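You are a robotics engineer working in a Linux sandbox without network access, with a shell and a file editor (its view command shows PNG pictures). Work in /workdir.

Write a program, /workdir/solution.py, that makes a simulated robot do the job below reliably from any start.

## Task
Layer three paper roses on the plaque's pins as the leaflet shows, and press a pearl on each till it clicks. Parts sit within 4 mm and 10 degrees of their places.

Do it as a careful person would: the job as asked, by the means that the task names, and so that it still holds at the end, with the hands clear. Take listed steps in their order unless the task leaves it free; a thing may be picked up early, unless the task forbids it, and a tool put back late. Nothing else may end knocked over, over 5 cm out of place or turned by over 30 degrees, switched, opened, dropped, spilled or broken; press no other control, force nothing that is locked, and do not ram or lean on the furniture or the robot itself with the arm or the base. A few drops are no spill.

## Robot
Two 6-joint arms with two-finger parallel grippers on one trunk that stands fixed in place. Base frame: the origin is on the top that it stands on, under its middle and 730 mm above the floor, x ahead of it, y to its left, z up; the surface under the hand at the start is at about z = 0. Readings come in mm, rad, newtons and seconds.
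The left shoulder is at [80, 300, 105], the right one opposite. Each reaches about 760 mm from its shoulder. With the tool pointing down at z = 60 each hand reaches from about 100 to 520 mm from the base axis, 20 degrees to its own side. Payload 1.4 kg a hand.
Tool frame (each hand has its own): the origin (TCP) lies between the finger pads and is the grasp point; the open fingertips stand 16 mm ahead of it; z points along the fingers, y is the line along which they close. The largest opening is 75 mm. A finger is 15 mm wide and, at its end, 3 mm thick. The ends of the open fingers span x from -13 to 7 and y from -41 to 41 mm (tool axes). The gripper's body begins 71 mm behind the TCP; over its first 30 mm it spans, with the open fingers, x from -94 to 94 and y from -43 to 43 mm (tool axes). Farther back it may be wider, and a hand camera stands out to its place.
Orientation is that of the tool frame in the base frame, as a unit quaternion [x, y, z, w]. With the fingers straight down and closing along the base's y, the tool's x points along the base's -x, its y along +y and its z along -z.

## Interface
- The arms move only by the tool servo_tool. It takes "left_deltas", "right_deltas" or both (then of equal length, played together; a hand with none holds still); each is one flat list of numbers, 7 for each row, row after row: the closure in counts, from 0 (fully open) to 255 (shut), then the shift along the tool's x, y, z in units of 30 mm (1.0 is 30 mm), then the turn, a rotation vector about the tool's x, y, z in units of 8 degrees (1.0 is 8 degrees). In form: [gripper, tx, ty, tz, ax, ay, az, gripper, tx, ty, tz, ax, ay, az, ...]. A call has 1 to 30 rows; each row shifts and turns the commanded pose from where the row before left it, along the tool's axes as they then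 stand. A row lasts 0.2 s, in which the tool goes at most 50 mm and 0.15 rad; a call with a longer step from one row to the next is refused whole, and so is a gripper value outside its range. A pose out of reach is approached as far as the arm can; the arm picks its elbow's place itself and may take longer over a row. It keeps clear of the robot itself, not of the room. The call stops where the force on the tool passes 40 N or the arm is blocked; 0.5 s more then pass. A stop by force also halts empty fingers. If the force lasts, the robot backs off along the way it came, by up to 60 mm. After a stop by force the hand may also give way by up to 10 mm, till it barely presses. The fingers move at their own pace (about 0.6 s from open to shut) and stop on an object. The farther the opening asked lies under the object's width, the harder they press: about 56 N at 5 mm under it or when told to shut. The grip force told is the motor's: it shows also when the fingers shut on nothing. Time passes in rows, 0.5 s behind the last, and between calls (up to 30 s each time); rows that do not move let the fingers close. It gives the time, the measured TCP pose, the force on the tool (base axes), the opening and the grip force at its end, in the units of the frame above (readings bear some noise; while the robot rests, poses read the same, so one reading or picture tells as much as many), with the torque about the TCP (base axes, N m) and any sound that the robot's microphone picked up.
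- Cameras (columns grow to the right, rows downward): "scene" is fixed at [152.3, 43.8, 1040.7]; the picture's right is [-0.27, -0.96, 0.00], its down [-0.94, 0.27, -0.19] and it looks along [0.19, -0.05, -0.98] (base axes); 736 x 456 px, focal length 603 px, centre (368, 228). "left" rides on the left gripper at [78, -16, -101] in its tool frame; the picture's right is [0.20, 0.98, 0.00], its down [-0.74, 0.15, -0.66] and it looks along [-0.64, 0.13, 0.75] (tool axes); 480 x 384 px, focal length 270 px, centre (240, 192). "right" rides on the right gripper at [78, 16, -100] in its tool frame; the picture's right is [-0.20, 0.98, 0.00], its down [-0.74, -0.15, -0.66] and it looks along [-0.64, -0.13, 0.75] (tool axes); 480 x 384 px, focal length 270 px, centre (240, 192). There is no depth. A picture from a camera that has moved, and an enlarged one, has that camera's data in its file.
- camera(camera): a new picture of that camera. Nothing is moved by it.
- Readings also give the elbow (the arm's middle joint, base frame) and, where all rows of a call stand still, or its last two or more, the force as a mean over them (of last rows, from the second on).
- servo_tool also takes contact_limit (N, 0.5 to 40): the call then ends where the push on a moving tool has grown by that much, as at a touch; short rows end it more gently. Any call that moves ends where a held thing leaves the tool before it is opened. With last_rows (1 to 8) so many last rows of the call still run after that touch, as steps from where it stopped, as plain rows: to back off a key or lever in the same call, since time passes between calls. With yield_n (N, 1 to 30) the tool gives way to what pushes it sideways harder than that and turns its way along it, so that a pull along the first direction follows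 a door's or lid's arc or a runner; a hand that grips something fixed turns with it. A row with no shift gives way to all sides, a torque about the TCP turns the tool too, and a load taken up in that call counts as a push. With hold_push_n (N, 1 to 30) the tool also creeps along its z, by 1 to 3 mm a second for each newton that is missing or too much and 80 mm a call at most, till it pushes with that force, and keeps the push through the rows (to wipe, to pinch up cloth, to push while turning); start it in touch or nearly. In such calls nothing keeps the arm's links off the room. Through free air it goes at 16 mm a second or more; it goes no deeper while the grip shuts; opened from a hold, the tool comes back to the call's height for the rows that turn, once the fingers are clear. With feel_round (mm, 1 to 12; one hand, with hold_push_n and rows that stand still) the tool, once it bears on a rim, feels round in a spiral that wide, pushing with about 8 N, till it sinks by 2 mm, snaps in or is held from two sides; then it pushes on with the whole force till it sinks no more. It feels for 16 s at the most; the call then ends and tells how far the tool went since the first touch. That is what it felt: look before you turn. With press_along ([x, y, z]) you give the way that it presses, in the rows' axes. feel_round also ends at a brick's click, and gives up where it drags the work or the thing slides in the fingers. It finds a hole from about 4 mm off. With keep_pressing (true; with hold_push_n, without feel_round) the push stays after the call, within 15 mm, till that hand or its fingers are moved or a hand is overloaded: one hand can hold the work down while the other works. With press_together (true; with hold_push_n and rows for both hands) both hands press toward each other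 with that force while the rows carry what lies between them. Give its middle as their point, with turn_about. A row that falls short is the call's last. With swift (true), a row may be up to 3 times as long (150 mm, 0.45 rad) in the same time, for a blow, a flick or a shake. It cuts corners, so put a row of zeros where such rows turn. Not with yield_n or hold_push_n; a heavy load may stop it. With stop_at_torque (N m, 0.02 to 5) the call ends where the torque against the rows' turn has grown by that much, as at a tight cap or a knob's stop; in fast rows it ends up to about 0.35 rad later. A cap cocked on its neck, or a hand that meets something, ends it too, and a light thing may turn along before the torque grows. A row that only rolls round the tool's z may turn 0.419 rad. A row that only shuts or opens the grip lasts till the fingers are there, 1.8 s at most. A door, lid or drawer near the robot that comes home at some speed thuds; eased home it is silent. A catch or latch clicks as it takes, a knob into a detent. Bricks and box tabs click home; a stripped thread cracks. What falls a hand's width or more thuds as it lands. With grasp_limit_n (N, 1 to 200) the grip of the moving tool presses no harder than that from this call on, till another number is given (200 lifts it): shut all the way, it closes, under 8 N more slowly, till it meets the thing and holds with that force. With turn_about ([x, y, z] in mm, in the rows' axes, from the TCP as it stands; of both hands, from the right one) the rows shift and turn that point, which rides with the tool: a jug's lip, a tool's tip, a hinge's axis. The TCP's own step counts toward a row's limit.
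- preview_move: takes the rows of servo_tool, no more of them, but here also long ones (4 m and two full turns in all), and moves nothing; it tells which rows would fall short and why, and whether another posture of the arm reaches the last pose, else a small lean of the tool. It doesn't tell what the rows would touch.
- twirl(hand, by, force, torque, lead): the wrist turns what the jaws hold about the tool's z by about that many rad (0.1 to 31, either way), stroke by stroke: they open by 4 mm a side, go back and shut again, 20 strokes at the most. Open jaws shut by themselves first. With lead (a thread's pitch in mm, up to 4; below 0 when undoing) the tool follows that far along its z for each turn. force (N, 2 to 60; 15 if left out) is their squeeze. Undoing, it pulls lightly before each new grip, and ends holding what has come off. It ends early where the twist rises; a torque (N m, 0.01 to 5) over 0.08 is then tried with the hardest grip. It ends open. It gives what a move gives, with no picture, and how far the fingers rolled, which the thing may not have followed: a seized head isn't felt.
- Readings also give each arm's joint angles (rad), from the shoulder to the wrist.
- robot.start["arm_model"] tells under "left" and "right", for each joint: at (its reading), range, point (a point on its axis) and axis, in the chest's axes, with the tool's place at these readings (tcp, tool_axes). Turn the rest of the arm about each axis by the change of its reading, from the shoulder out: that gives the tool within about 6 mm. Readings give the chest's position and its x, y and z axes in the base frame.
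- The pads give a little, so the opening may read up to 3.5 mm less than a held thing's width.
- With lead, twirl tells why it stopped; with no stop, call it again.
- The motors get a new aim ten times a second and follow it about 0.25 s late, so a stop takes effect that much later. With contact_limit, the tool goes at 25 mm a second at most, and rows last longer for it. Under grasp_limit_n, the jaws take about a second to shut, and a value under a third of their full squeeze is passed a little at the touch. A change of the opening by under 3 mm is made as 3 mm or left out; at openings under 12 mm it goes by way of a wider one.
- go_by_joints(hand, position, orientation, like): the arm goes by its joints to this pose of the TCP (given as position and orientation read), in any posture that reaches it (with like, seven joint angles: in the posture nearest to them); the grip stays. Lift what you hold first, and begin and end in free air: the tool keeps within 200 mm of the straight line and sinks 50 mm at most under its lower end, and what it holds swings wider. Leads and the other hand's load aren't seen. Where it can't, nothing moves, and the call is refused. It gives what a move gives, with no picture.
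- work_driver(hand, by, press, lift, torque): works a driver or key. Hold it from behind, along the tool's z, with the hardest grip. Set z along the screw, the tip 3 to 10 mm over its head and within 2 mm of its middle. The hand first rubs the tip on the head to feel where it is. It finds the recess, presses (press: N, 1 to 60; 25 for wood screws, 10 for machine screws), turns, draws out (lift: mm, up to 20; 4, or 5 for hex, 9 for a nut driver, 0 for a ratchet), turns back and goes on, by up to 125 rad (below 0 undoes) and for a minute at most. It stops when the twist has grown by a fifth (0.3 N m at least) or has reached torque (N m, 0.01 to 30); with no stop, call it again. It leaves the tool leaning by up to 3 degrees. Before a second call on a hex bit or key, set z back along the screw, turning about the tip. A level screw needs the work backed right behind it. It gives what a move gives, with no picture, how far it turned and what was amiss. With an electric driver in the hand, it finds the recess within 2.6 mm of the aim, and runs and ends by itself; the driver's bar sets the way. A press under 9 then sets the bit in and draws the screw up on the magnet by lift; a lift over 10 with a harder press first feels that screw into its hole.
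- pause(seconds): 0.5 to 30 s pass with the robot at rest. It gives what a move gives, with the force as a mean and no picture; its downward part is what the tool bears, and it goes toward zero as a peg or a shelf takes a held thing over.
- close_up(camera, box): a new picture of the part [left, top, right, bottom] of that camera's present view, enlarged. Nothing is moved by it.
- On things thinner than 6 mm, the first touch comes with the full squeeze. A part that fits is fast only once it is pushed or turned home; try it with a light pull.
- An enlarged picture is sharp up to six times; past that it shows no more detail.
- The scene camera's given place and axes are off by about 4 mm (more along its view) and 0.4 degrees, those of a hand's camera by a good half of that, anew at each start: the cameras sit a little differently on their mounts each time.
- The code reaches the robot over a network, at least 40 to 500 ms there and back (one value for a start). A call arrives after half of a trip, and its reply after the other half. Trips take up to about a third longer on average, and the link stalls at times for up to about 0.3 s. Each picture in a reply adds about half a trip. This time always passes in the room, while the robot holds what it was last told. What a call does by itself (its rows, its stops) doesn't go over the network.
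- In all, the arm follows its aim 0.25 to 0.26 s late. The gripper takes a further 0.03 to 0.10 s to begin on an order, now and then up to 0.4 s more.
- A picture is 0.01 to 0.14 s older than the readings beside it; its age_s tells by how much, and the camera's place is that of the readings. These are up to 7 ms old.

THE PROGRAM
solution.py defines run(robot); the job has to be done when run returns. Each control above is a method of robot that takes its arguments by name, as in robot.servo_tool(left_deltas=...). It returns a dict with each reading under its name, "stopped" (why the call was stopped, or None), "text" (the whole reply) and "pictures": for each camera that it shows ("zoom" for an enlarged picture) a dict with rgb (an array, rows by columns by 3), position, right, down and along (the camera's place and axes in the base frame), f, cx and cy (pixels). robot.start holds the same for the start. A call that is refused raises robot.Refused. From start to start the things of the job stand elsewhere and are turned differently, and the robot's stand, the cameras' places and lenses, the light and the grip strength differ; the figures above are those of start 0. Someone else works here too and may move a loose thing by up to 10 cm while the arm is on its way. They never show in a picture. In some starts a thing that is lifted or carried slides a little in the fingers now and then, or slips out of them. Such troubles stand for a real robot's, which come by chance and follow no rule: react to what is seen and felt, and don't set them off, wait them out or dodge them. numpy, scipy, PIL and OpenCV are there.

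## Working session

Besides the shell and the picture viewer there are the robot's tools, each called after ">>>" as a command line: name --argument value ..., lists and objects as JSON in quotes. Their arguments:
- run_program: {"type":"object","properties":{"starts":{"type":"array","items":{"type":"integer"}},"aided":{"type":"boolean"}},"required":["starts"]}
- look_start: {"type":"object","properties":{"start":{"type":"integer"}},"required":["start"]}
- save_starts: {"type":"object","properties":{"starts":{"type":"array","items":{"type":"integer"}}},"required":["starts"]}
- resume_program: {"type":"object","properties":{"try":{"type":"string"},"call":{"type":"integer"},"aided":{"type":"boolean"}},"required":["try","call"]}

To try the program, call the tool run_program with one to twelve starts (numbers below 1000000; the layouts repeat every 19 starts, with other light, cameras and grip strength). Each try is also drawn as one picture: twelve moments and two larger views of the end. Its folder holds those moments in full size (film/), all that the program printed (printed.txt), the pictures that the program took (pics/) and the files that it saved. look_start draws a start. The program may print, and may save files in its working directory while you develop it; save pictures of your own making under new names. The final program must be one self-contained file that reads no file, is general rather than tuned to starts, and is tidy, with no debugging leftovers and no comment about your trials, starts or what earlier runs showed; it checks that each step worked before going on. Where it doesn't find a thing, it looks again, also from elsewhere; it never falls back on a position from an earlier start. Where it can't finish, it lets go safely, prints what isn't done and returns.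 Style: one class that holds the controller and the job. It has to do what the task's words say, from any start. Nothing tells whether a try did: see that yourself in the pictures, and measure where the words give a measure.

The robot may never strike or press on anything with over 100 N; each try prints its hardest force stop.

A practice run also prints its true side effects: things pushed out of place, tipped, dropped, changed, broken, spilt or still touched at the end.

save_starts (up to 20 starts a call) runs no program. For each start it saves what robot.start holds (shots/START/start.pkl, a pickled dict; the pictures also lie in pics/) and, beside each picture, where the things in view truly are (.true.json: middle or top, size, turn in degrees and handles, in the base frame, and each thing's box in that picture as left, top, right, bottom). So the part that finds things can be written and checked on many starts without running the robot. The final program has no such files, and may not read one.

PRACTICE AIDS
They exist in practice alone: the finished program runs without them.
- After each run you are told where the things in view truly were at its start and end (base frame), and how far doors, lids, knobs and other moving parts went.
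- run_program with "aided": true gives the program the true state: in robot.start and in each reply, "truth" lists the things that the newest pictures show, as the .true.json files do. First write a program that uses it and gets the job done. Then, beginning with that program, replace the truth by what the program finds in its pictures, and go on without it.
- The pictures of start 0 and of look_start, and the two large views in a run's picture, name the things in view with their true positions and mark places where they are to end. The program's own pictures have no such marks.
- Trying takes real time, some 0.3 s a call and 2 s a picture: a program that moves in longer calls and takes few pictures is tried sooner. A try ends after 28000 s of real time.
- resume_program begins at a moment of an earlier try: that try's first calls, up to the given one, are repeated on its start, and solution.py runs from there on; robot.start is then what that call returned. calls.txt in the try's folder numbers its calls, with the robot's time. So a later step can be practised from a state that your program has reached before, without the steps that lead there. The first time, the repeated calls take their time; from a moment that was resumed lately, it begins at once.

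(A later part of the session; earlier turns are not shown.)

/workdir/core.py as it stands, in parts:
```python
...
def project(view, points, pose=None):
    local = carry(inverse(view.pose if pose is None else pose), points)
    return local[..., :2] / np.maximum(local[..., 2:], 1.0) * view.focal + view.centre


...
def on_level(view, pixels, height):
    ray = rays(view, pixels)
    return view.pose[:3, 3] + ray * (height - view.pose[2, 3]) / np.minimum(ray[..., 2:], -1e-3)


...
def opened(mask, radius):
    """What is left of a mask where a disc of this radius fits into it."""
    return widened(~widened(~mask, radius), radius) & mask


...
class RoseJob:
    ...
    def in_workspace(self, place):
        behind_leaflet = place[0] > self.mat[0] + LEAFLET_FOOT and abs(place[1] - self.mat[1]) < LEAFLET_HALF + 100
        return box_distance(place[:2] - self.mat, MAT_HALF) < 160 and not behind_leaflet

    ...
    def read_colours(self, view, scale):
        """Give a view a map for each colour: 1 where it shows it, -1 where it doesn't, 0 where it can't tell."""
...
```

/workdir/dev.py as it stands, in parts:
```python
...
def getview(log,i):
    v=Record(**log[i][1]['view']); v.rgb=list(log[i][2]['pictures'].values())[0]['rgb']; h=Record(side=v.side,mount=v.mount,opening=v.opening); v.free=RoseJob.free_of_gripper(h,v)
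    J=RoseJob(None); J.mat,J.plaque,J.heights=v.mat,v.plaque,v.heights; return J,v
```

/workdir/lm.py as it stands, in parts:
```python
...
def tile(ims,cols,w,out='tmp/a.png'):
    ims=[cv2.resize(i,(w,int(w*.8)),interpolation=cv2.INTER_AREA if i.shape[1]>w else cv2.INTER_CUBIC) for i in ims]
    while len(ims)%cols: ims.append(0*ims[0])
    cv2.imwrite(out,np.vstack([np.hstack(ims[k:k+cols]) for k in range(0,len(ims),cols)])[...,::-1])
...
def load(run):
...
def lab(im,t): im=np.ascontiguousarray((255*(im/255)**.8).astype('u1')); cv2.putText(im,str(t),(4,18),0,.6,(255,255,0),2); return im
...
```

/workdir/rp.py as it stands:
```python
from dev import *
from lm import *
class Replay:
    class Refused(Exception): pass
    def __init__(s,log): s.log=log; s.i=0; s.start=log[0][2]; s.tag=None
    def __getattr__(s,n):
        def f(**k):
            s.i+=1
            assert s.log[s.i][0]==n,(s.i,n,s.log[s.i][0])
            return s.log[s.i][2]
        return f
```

View /workdir/runs/022_start25/film.png

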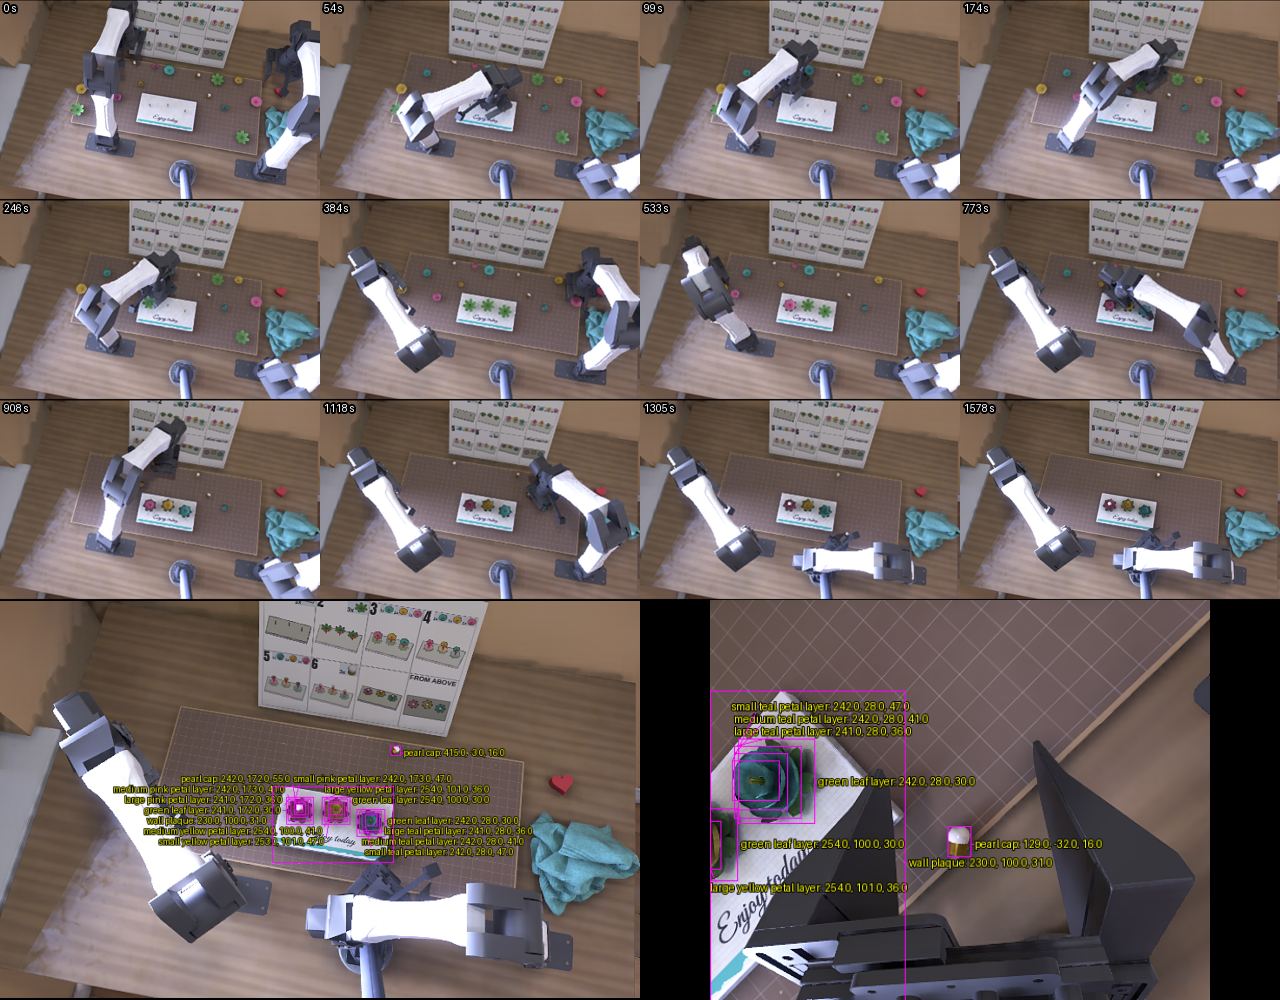

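```bash
cd /workdir && grep -n "plan\|TROUBLE\|put at\|=====" runs/022_start16/out.txt | sed -n 1,60p | cut -c1-200; echo; grep -n "plan\|TROUBLE\|put at\|=====" runs/022_start25/out.txt | sed -n 25,50p | cut -c1-220
```

```text
20:[ 79   128] ===== leaf 0
21:[ 79   128] plan leaf green [261.  374.5  17.1] tilt 6 az 13 n1 q[0.99 0.95 0.02 0.  ] | left head 20 (bear 17 r 211) lean 0 end 4 crowd 0.0 0.3s
26:[ 95   159]   put at [265.57 194.54  17.28]
27:[ 95   159] plan leaf green [266.2 194.6  16. ] tilt 0 az -0 n1 q[0.99 0.93 0.   0.  ] | left head -30 (bear -29 r 237) lean 0 end None crowd 0.0 0.3s
37:[149   215] ===== leaf 1
38:[149   215] plan leaf green [ 341.5 -323.1   16. ] tilt 0 az -180 n1 q[0.99 0.91 0.   0.  ] | right head -10 (bear -6 r 272) lean 8 end None crowd 0.0 0.3s
48:[192   268] ===== leaf 2
49:[192   268] plan leaf green [ 470.7 -117.5   16. ] tilt 0 az 0 n1 q[0.99 0.91 0.01 0.  ] | right head 20 (bear 24 r 436) lean 4 end None crowd 0.0 0.3s
52:[197   274] plan leaf green [475.1 -27.9  16. ] tilt 0 az 0 n1 q[0.78 0.96 0.02 0.  ] | right head 30 (bear 33 r 483) lean 16 end None crowd 0.0 0.5s
62:[249   333] ===== large 0
63:[249   333] plan large pink [ 505.5 -274.9   16. ] tilt 0 az 0 n1 q[1.   0.99 0.01 0.  ] | right head -0 (bear 2 r 434) lean 16 end None crowd 0.0 0.4s
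73:[280   370] ===== large 1
74:[280   370] plan large yellow [459.3 359.1  16. ] tilt 0 az 0 n1 q[1.   0.98 0.12 0.  ] | left head 10 (bear 7 r 403) lean 8 end None crowd 0.0 0.3s
85:[319   423] ===== large 2
86:[319   423] plan large teal [487.  219.4  16. ] tilt 0 az 180 n1 q[0.98 0.98 0.03 0.  ] | left head -10 (bear -12 r 437) lean 16 end None crowd 0.0 0.4s
97:[367   475] ===== medium 0
98:[367   475] plan medium pink [524.  100.5  16. ] tilt 0 az -180 n1 q[1.   0.98 0.   0.  ] | left head -20 (bear -24 r 510) lean 20 end 20 crowd 0.0 1.2s
103:[386   510]   put at [341.73 194.68  17.54]
104:[386   510] plan medium pink [340.8 193.2  16. ] tilt 0 az -0 n1 q[0.98 0.97 0.   0.  ] | left head -20 (bear -23 r 305) lean 0 end None crowd 0.0 0.2s
114:[416   546] ===== medium 1
115:[416   546] plan medium yellow [167.4 -51.9   7. ] tilt 0 az 0 n1 q[0.99 0.98 0.   0.  ] | right head 70 (bear 68 r 260) lean 8 end None crowd 0.0 0.3s
121:[432   576] TROUBLE RuntimeError('it has slid in the fingers') ['thread']
124:[445   596]   put at [ 364.47 -256.11   17.13]
126:[448   602] plan medium yellow [ 364.1 -255.1   16. ] tilt 0 az 0 n1 q[1.   0.99 0.1  0.  ] | right head 10 (bear 7 r 295) lean 8 end None crowd 0.0 0.3s
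136:[484   645] ===== medium 2
137:[484   645] plan medium teal [325.1 270.8  16. ] tilt 0 az -180 n1 q[1.   0.97 0.   0.  ] | left head -10 (bear -9 r 269) lean 0 end 0 crowd 0.0 1.5s
142:[501   679]   put at [264.25 196.45  16.77]
143:[501   679] plan medium teal [264.1 196.2  16. ] tilt 0 az 0 n1 q[0.98 0.99 0.   0.  ] | left head -30 (bear -29 r 235) lean 0 end 0 crowd 0.0 1.5s
148:[517   704]   put at [265.32 195.31  16.21]
149:[517   704] plan medium teal [264.8 194.6  16. ] tilt 0 az 0 n1 q[0.98 0.99 0.   0.  ] | left head -30 (bear -30 r 236) lean 0 end 0 crowd 0.0 1.6s
154:[531   726]   put at [264.35 196.19  16.76]
155:[531   726] plan medium teal [263.7 194.5  16. ] tilt 0 az 0 n1 q[0.99 1.   0.   0.  ] | left head -30 (bear -30 r 235) lean 0 end 0 crowd 0.0 1.3s
160:[547   750]   put at [265.19 196.    17.03]
161:[547   750] plan medium teal [264.8 195.5  16. ] tilt 0 az 180 n1 q[0.98 0.99 0.   0.  ] | left head -70 (bear -29 r 236) lean 0 end 0 crowd 0.0 1.1s
166:[563   780]   put at [264.42 196.14  16.52]
167:[563   780] plan medium teal [264.6 194.6  16. ] tilt 0 az 0 n1 q[0.99 0.98 0.   0.  ] | left head 20 (bear -30 r 236) lean 0 end 0 crowd 0.0 0.9s
172:[581   812]   put at [265.03 195.21  16.89]
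173:[581   812] plan medium teal [264.2 195.9  16. ] tilt 0 az 0 n1 q[1.   0.98 0.   0.  ] | left head -30 (bear -29 r 235) lean 16 end 16 crowd 0.0 0.9s
178:[596   836]   put at [264.77 196.12  16.85]
179:[596   836] plan medium teal [264.4 194.   16. ] tilt 0 az 0 n1 q[1.   0.98 0.   0.  ] | left head 20 (bear -30 r 236) lean 0 end 0 crowd 0.0 0.7s
184:[610   863]   put at [263.79 195.    15.89]
185:[610   863] plan medium teal [264.2 194.9  16. ] tilt 0 az -180 n1 q[1.   0.97 0.   0.  ] | left head -80 (bear -30 r 235) lean 36 end 36 crowd 0.0 1.0s
190:[624   891]   put at [290.16 195.35  16.83]
191:[624   891] plan medium teal [289.6 196.   16. ] tilt 0 az -0 n1 q[1.   0.98 0.   0.  ] | left head 10 (bear -27 r 257) lean 8 end 8 crowd 0.0 0.7s
196:[639   919]   put at [264.21 195.23  16.32]
197:[639   919] plan medium teal [264.5 193.8  16. ] tilt 0 az 0 n1 q[0.99 0.97 0.   0.  ] | left head -20 (bear -30 r 236) lean 0 end 0 crowd 0.0 0.4s
202:[654   942]   put at [265.15 195.16  16.78]
203:[654   942] plan medium teal [264.1 195.2  16. ] tilt 0 az 0 n1 q[0.99 0.98 0.   0.  ] | left head -80 (bear -30 r 235) lean 0 end 0 crowd 0.0 0.4s
208:[669   970]   put at [265.51 195.53  16.13]
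209:[669   970] plan medium teal [265.3 193.9  16. ] tilt 0 az 0 n1 q[0.99 0.99 0.   0.  ] | left head -0 (bear -30 r 237) lean 8 end 8 crowd 0.0 0.3s
214:[683   995]   put at [265.05 194.9   16.33]
215:[683   995] plan medium teal [264.4 193.8  16. ] tilt 0 az 0 n1 q[0.99 0.98 0.   0.  ] | left head -20 (bear -30 r 236) lean 8 end 8 crowd 0.0 0.4s
220:[697  1017]   put at [264.25 195.95  15.81]
221:[697  1017] plan medium teal [263.6 194.9  16. ] tilt 0 az 180 n1 q[0.99 0.97 0.   0.  ] | left head 50 (bear -30 r 235) lean 4 end 4 crowd 0.0 0.3s
226:[711  1046]   put at [265.75 195.83  16.64]
227:[711  1046] plan medium teal [266.1 194.1  16. ] tilt 0 az -0 n1 q[1.   0.97 0.   0.  ] | left head -110 (bear -30 r 237) lean 20 end 20 crowd 0.0 0.3s
232:[727  1078]   put at [264.79 195.41  16.28]
233:[727  1078] plan medium teal [264. 195.  16.] tilt 0 az 0 n1 q[0.99 0.97 0.   0.  ] | left head -20 (bear -30 r 235) lean 8 end 8 crowd 0.0 0.3s
238:[742  1102]   put at [264.75 194.71  16.09]
239:[742  1102] plan medium teal [264.9 193.9  16. ] tilt 0 az -180 n1 q[0.99 0.97 0.   0.  ] | left head 10 (bear -30 r 236) lean -36 end -36 crowd 0.0 0.3s

151:[585   785] plan medium teal [344.  389.9  16. ] tilt 0 az 0 n1 q[0.99 0.97 0.   0.  ] | left head 20 (bear 17 r 288) lean 0 end None crowd 0.0 0.2s
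161:[624   837] ===== small 0
162:[624   837] plan small pink [412.9 194.   16. ] tilt 0 az 0 n1 q[0.99 0.99 0.   0.  ] | left head -80 (bear -18 r 363) lean 0 end None crowd 0.0 0.2s
166:[633   851] plan small pink [413.  194.3  16. ] tilt 0 az 0 n1 q[1. 1. 0. 0.] | left head -80 (bear -18 r 363) lean 0 end None crowd 0.0 0.2s
170:[642   868] plan small pink [413.2 194.2  16. ] tilt 0 az 0 n1 q[1. 1. 0. 0.] | left head -80 (bear -18 r 363) lean 0 end None crowd 0.0 0.2s
174:[651   885] plan small pink [413.  194.1  16. ] tilt 0 az -0 n1 q[1. 1. 0. 0.] | left head -80 (bear -18 r 363) lean 0 end None crowd 0.0 0.2s
178:[660   902] plan small pink [413.1 194.2  16. ] tilt 0 az -0 n1 q[1. 1. 0. 0.] | left head -90 (bear -18 r 363) lean 0 end None crowd 0.0 0.2s
182:[669   919] plan small pink [413.2 194.   16. ] tilt 0 az -0 n1 q[1. 1. 0. 0.] | left head 80 (bear -18 r 364) lean 0 end None crowd 0.0 0.2s
185:[674   929] plan small pink [412.9 194.4  16. ] tilt 0 az 0 n1 q[1.   0.99 0.   0.  ] | left head -90 (bear -18 r 363) lean 0 end None crowd 0.0 0.2s
189:[684   951] plan small pink [413.1 194.2  16. ] tilt 0 az 0 n1 q[1. 1. 0. 0.] | left head -70 (bear -18 r 363) lean 4 end None crowd 0.7 0.2s
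193:[693   967] plan small pink [413.  194.2  16. ] tilt 0 az 180 n1 q[1. 1. 0. 0.] | left head -90 (bear -18 r 363) lean 0 end None crowd 0.0 0.2s
197:[702   984] plan small pink [413.2 194.1  16. ] tilt 0 az -0 n1 q[1. 1. 0. 0.] | left head 80 (bear -18 r 364) lean 0 end None crowd 0.0 0.2s
207:[757  1053] ===== small 1
208:[757  1053] plan small yellow [319.8 237.   16. ] tilt 0 az 180 n1 q[0.99 0.99 0.   0.  ] | left head -20 (bear -16 r 262) lean 0 end None crowd 0.0 0.2s
218:[796  1097] ===== small 2
219:[796  1097] plan small teal [ 279.7 -121.5   16. ] tilt 0 az 0 n1 q[0.99 0.98 0.   0.  ] | right head 40 (bear 35 r 291) lean 0 end None crowd 0.0 0.2s
229:[857  1169] ===== pearl 0
230:[857  1169] plan pearl white [416.1 288.8  15.9] tilt 90 az -104 n1 q[0.99 0.98 0.   0.89] | left head 80 (bear -3 r 349) lean 40 end -40 crowd 0.0 0.3s
235:[881  1218]   put at [269.95 295.56  18.75]
236:[881  1218] plan pearl white [271.1 294.5  16. ] tilt 0 az -180 n1 q[1.   0.91 0.   0.91] | left head -0 (bear -4 r 204) lean 0 end None crowd 0.0 0.2s
250:[927  1275] ===== pearl 1
251:[927  1275] plan pearl white [319.2 -49.7  15.9] tilt 90 az -46 n1 q[0.99 0.97 0.   0.86] | right head 130 (bear 41 r 366) lean 40 end -40 crowd 0.0 0.2s
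256:[936  1304] TROUBLE RuntimeError("the arm can't get there") ['put_down', 'put_down', 'travel', 'go', 'pass_through', 'follow', 'play_aims']
259:[940  1309] TROUBLE RuntimeError("the arm can't get there") ['free', 'put_down', 'put_down', 'travel', 'go', 'pass_through', 'follow', 'play_aims']
262:[944  1315] TROUBLE RuntimeError("the arm can't get there") ['free', 'put_down', 'put_down', 'travel', 'go', 'pass_through', 'follow', 'play_aims']
265:[948  1320] TROUBLE RuntimeError("the arm can't get there") ['free', 'put_down', 'put_down', 'travel', 'go', 'pass_through', 'follow', 'play_aims']
```

```bash
cd /workdir && sed -n 161,207p runs/022_start25/out.txt | cut -c1-200; grep -m3 "plaque" runs/022_start16/out.txt | cut -c1-200
```

```text
[624   837] ===== small 0
[624   837] plan small pink [412.9 194.   16. ] tilt 0 az 0 n1 q[0.99 0.99 0.   0.  ] | left head -80 (bear -18 r 363) lean 0 end None crowd 0.0 0.2s
[629   843]    unnamed ['medium', 'small'] pink [414. 193.  16.]
[629   843]   inspect False small pink [420.4 200.9  22.3] tilt 118 az 120 n1 q[1. 0. 0. 0.]
[633   851]    found small pink [413.  194.3  16. ] tilt 0 az 0 n1 q[1. 1. 0. 0.] 
[633   851] plan small pink [413.  194.3  16. ] tilt 0 az 0 n1 q[1. 1. 0. 0.] | left head -80 (bear -18 r 363) lean 0 end None crowd 0.0 0.2s
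[638   860]    unnamed ['medium', 'small'] pink [414. 192.  16.]
[638   860]   inspect False small pink [418.9 197.6  22.3] tilt 112 az 70 n1 q[1. 0. 0. 0.]
[642   868]    found small pink [413.2 194.2  16. ] tilt 0 az 0 n1 q[1. 1. 0. 0.] 
[642   868] plan small pink [413.2 194.2  16. ] tilt 0 az 0 n1 q[1. 1. 0. 0.] | left head -80 (bear -18 r 363) lean 0 end None crowd 0.0 0.2s
[647   877]    unnamed ['medium', 'small'] pink [414. 192.  16.]
[647   877]   inspect False small pink [420.6 186.5  22.2] tilt 123 az 120 n1 q[1. 0. 0. 0.]
[651   885]    found small pink [413.  194.1  16. ] tilt 0 az -0 n1 q[1. 1. 0. 0.] 
[651   885] plan small pink [413.  194.1  16. ] tilt 0 az -0 n1 q[1. 1. 0. 0.] | left head -80 (bear -18 r 363) lean 0 end None crowd 0.0 0.2s
[656   894]    unnamed ['medium', 'small'] pink [414. 192.  16.]
[656   894]   inspect False small pink [397.8 180.5  19.2] tilt 79 az -153 n1 q[0.69 0.   0.   0.  ]
[660   902]    found small pink [413.1 194.2  16. ] tilt 0 az -0 n1 q[1. 1. 0. 0.] 
[660   902] plan small pink [413.1 194.2  16. ] tilt 0 az -0 n1 q[1. 1. 0. 0.] | left head -90 (bear -18 r 363) lean 0 end None crowd 0.0 0.2s
[665   911]    unnamed ['medium', 'small'] pink [414. 192.  16.]
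[665   911]   inspect False small pink [420.2 194.8  22.1] tilt 119 az 89 n1 q[1. 0. 0. 0.]
[669   919]    found small pink [413.2 194.   16. ] tilt 0 az -0 n1 q[1. 1. 0. 0.] 
[669   919] plan small pink [413.2 194.   16. ] tilt 0 az -0 n1 q[1. 1. 0. 0.] | left head 80 (bear -18 r 364) lean 0 end None crowd 0.0 0.2s
[674   929]    found small pink [412.9 194.4  16. ] tilt 0 az 0 n1 q[1.   0.99 0.   0.  ] 
[674   929]   inspect False small pink [405.9 194.4  18.8] tilt 61 az 81 n1 q[1. 0. 0. 0.]
[674   929] plan small pink [412.9 194.4  16. ] tilt 0 az 0 n1 q[1.   0.99 0.   0.  ] | left head -90 (bear -18 r 363) lean 0 end None crowd 0.0 0.2s
[680   943]    unnamed ['medium', 'small'] pink [414. 192.  16.]
[680   943]   inspect False small pink [415.  192.2  18.6] tilt 61 az -59 n1 q[1. 0. 0. 0.]
[684   951]    found small pink [413.1 194.2  16. ] tilt 0 az 0 n1 q[1. 1. 0. 0.] 
[684   951] plan small pink [413.1 194.2  16. ] tilt 0 az 0 n1 q[1. 1. 0. 0.] | left head -70 (bear -18 r 363) lean 4 end None crowd 0.7 0.2s
[689   960]    unnamed ['medium', 'small'] pink [415. 192.  16.]
[689   960]   inspect False small pink [416.7 201.6  18.6] tilt 61 az -33 n1 q[1. 0. 0. 0.]
[693   967]    found small pink [413.  194.2  16. ] tilt 0 az 180 n1 q[1. 1. 0. 0.] 
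[693   967] plan small pink [413.  194.2  16. ] tilt 0 az 180 n1 q[1. 1. 0. 0.] | left head -90 (bear -18 r 363) lean 0 end None crowd 0.0 0.2s
[698   976]    unnamed ['medium', 'small'] pink [414. 192.  16.]
[698   976]   inspect False small pink [396.6 178.4  22.3] tilt 120 az 124 n1 q[0.61 0.   0.   0.  ]
[702   984]    found small pink [413.2 194.1  16. ] tilt 0 az -0 n1 q[1. 1. 0. 0.] 
[702   984] plan small pink [413.2 194.1  16. ] tilt 0 az -0 n1 q[1. 1. 0. 0.] | left head 80 (bear -18 r 364) lean 0 end None crowd 0.0 0.2s
[706   995]   inspect True small pink [413.2 194.3  16. ] tilt 0 az 0 n2 q[1.   0.99 0.   0.  ]
[727  1019]   centred 17 calls; aim -0.85 at [-1.13 -1.96 20.29] moved [-0.19 -0.01] clarity 2.85
[728  1023]   grip opening 24.2
[730  1023]   hold [-1.05 -0.15 20.05] rise 0.36 push 1.26 clarity 2.85
[734  1032]   check [-0.06 -0.07] base-pin [0.94 1.75 7.07] axis [ 0.3 -0.5] open 24.2
[746  1043]   lined 11 calls [ 0.75 -0.49  3.77] plaque [219.8  110.69   0.04]
[750  1048]   sunk 4 calls 0.16 r 206.11
[752  1048]   check [-0.04  0.08] base-pin [ 0.11  0.01 -4.91] axis [ 2.82 -1.48] open 24.2
[757  1053]   seated True (0.25, np.float64(2.5726881391748546))
[757  1053] ===== small 1
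[137   204]   lined 9 calls [ 0.46 -0.25  6.09] plaque [339.99  10.31   0.05]
[180   257]   lined 5 calls [0.83 0.17 5.7 ] plaque [339.87  10.27  -0.12]
[236   320]   lined 11 calls [0.86 0.58 5.29] plaque [339.8   10.72  -0.03]
```

```bash
cd /workdir && cat > t74.py <<'E'
from rp import *
log=load('022_start25'); ims=[]
for i in (626,627,628,632,633,705,706):
    n,k,r=log[i]
    if not r['pictures']: continue
    J,v=getview(log,i); sc=getattr(v,'scale',1.3); J.read_colours(v,sc)
    print(i,n,v.mat_colour, getattr(v,'grid',0))
    ims+= [lab(v.rgb,i), np.dstack([127+127*v.maps['pink']]*3).astype('u1')]
    if n=='close_up':
        p=project(v,np.array([413,194,18.])).astype(int); px=v.rgb[p[1]-30:p[1]+30,p[0]-30:p[0]+30].reshape(-1,3); lv=np.log((px+4.)/(v.mat_colour+4)); print('  red',np.percentile(lv[:,0]-lv[:,1],[5,50,95]),'blue',np.percentile(lv[:,2]-lv[:,1],[5,50,95]),np.median(px,0))
tile(ims,4,320)
E
python t74.py
```

```text
627 camera [103.  87.  84.] 119
628 close_up [97.67 81.33 78.52] 0
  red [0.16 0.64 0.87] blue [0.03 0.55 0.7 ] [49. 19. 35.]
632 camera [90.5 76.  72.5] 184
633 close_up [91.76 76.   72.5 ] 0
  red [0.07 0.52 0.62] blue [0.1  0.47 0.54] [100.  47.  76.]
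705 camera [102.  86.  84.] 151
706 close_up [97.02 78.95 78.75] 0
  red [0.02 0.5  0.6 ] blue [0.03 0.42 0.49] [97. 46. 73.]
```

View /workdir/tmp/a.png

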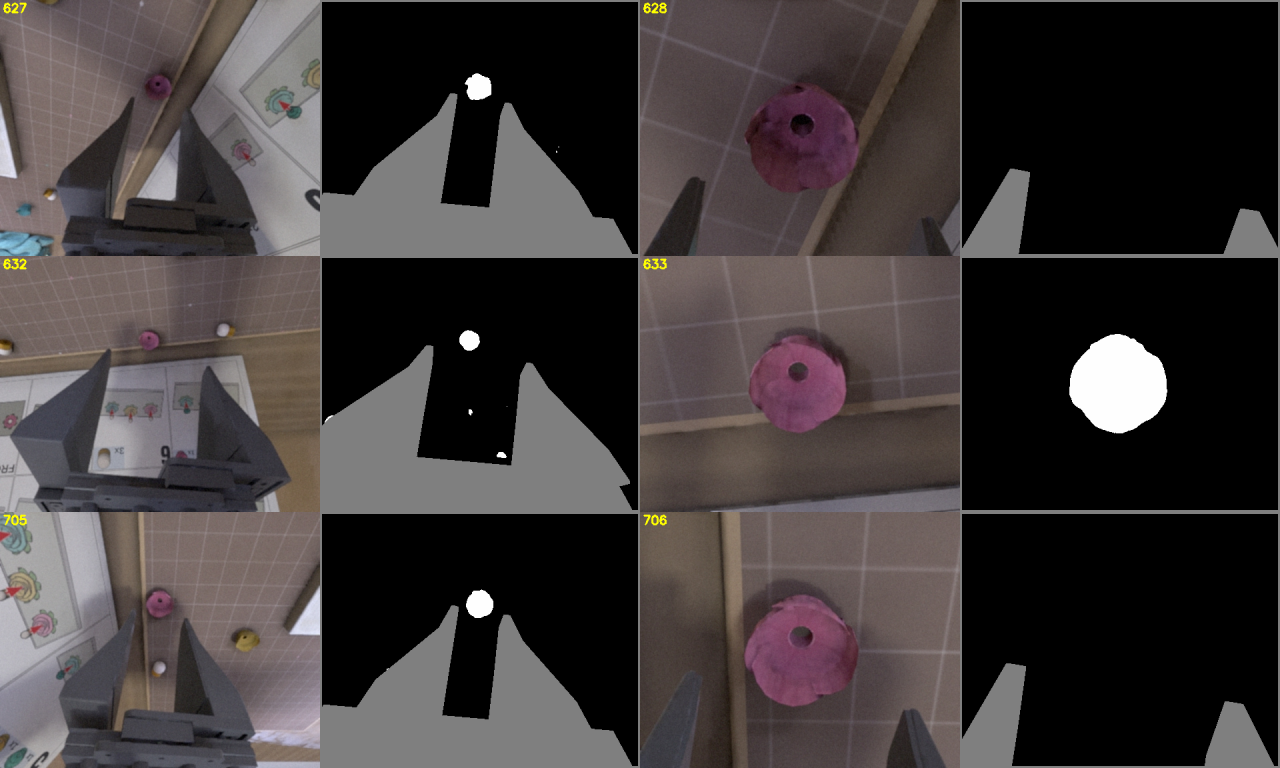

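```bash
cd /workdir && cat > t75.py <<'E'
from rp import *
from multiprocessing import Pool
def f(run):
    log=load(run); out=[]
    for i,(n,k,r) in enumerate(log):
        if 'view' not in k or k['view']['plaque'] is None: continue
        if n=='close_up' and k['view']['why'] not in('inspect','observe'): continue
        if n=='camera' and i>90 and i%3: continue
        J,v=getview(log,i)
        level = np.log((cv2.GaussianBlur(v.rgb.astype(np.float32), (0, 0), 0.8) + 4) / (v.mat_colour + 4))
        red, blue = level[..., 0] - level[..., 1], level[..., 2] - level[..., 1]
        lb,cnt=ndimage.label(red>0.18); area=np.bincount(lb.ravel()); heart=(red>0.4)&(red-blue>0.5); pink=(red>0.18)&(blue>0.17)&(v.free>0)
        old=np.bincount(lb.ravel(),opened(heart,2).ravel())>0
        sh=np.bincount(lb.ravel(),heart.ravel())/np.maximum(area,1); pk=np.bincount(lb.ravel(),pink.ravel())
        for l in np.flatnonzero(pk>(60 if n=='camera' else 600)):
            if l==0: continue
            c=on_level(v,np.argwhere((lb==l)&pink)[:,::-1].mean(0),12)
            if not J.in_workspace(c): continue
            out.append((run,i,n,round(sh[l],2),bool(old[l]),int(area[l]),int(pk[l]),(c[:2]-J.mat).round()))
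    return out
runs=[os.path.basename(d) for d in sorted(glob.glob('runs/022_*')+glob.glob('runs/021_*'))]
with Pool(8) as p: res=sum(p.map(f,runs),[])
pickle.dump(res,open('tmp/t75.pkl','wb'))
isheart=np.array([r[7][1]<-400 for r in res]); sh=np.array([r[3] for r in res]); old=np.array([r[4] for r in res])
b=[0,.02,.05,.1,.2,.3,.4,.5,.7,1.01]
print('heart',np.histogram(sh[isheart],b)[0],old[isheart].mean()); print('other',np.histogram(sh[~isheart],b)[0],old[~isheart].mean())
for r in res:
    if (r[7][1]<-400 and r[3]<.4) or (r[7][1]>=-400 and r[3]>.1): print(r)
E
nproc; time python t75.py 2>&1 | head -60
```

```text
2
multiprocessing.pool.RemoteTraceback: 
"""
Traceback (most recent call last):
  File "/workdir/t75.py", line 4, in f
    log=load(run); out=[]
  File "/workdir/lm.py", line 13, in load
    log=[]; f=open(d+'/log.stream','rb')
              ~~~~^^^^^^^^^^^^^^^^^^^^^^
FileNotFoundError: [Errno 2] No such file or directory: '/workdir/runs/021_start13/log.stream'
"""

The above exception was the direct cause of the following exception:

Traceback (most recent call last):
  File "/workdir/t75.py", line 22, in <module>
    with Pool(8) as p: res=sum(p.map(f,runs),[])
                               ~~~~~^^^^^^^^
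FileNotFoundError: [Errno 2] No such file or directory: '/workdir/runs/021_start13/log.stream'
real	0m23.231s
user	0m41.741s
sys	0m3.308s
```

```bash
cd /workdir && ls runs/*/log.stream | wc -l; ls runs/*/log.stream | cut -d/ -f2 | tr '\n' ' '; df -h . | tail -1; sed -i "s#^runs=.*#runs=[d.split('/')[1] for d in sorted(glob.glob('runs/02*/log.stream')+glob.glob('runs/019*/log.stream'))]#; s/Pool(8)/Pool(2)/" t75.py; time python t75.py 2>&1 | head -60
```

```text
40
017_start0 017_start3 017_start5 017_start8 018_start1 018_start10 018_start11 018_start2 018_start4 018_start5 018_start6 018_start7 018_start9 018_start900 018_start901 018_start903 019_start12 019_start13 019_start14 019_start15 019_start16 019_start17 019_start18 019_start6 019_start901 019_start903 020_start16 020_start18 022_start10 022_start12 022_start13 022_start14 022_start16 022_start18 022_start25 022_start32 022_start6 022_start8 022_start901 022_start903 /dev/vda        252G  9.3G   72G  12% /
heart [ 0  0  0  0  2  5 16 56 96] 1.0
other [2004  410   83    2    1    0    0    0    0] 0.2444
('019_start12', 600, 'camera', np.float64(0.37), True, 432, 127, array([ 119., -430.]))
('019_start12', 681, 'camera', np.float64(0.37), True, 330, 152, array([ 117., -439.]))
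('019_start12', 867, 'camera', np.float64(0.31), True, 297, 123, array([ 116., -436.]))
('019_start14', 432, 'camera', np.float64(0.39), True, 392, 223, array([ 115., -454.]))
('019_start903', 615, 'camera', np.float64(0.36), True, 157, 64, array([ 109., -440.]))
('022_start10', 795, 'camera', np.float64(0.27), True, 312, 155, array([ 112., -429.]))
('022_start12', 1089, 'camera', np.float64(0.25), True, 510, 316, array([ 113., -435.]))
('022_start903', 774, 'camera', np.float64(0.23), True, 1008, 841, array([ -38., -202.]))
real	0m46.393s
user	1m18.704s
sys	0m4.617s
```

```bash
cd /workdir && grep -h TROUBLE runs/01[789]_start{?,??}/out.txt runs/02[02]_start{?,??}/out.txt 2>/dev/null | sed 's/^\[[^]]*\]//' | cut -c1-110 | sort | uniq -c | sort -rn | head -30; for f in runs/01[789]_start{?,??}/out.txt runs/02[02]_start{?,??}/out.txt; do [ -f $f ] && grep -A6 "slipped out\|leaves the\|left the tool\|thud" $f | grep "slipped\|found\|thud" | cut -c1-150 | sed "s#^#$(echo $f | cut -d/ -f2) #"; done | head -70
```

```text
     68  TROUBLE RuntimeError("the arm can't get there") ['free', 'regain', 'go', 'follow', 'play_aims']
     47  TROUBLE RuntimeError("the arm can't get there") ['free', 'put_down', 'put_down', 'travel', 'go', 'pass_throug
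     19  TROUBLE RuntimeError('a pose is out of reach') ['pick', 'pick', 'travel', 'go']
     18  TROUBLE RuntimeError('a pose is out of reach') ['regain', 'go']
     11  TROUBLE RuntimeError('it has slid in the fingers') ['thread']
      9  TROUBLE RuntimeError('it has slid in the fingers') ['thread', 'check_hold', 'check_hold']
      9  TROUBLE RuntimeError("it doesn't go on its pin") ['thread']
      6  TROUBLE RuntimeError("the arm can't get there") ['free', 'put_down', 'put_down', 'go', 'pass_through', 'follo
      5  TROUBLE RuntimeError("the arm can't get there") ['pick', 'pick', 'travel', 'go', 'follow', 'play_aims']
      3  TROUBLE RuntimeError('the fingers have missed it') ['grip_upright', 'grip', 'grip']
      3  TROUBLE RuntimeError('the fingers have missed it') ['grip', 'grip']
      2  TROUBLE RuntimeError('stopped in row 4 (left hand): the held thing left the tool; the commanded pose is now t
      2  TROUBLE RuntimeError("it doesn't sit straight in the fingers") ['grip_upright']
      1  TROUBLE RuntimeError("the arm hasn't followed") ['put_down', 'put_down', 'settle', 'shift', 'follow']
      1  TROUBLE RuntimeError("the arm can't get there") ['put_down', 'put_down', 'travel', 'go', 'pass_through', 'fol
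      1  TROUBLE RuntimeError("the arm can't get there") ['put_down', 'put_down', 'go', 'pass_through', 'follow', 'pla
      1  TROUBLE RuntimeError("the arm can't get there") ['pick', 'pick', 'go', 'follow', 'play_aims']
018_start6 [341   660]    found large pink [219.8 253.4  20.5] tilt 35 az 110 n1 q[1.   0.89 0.17 0.  ]
019_start6 [331   630]    found large yellow [214.9 131.4  46.3] tilt 108 az -46 n1 q[0.47 0.96 0.07 0.  ]
```

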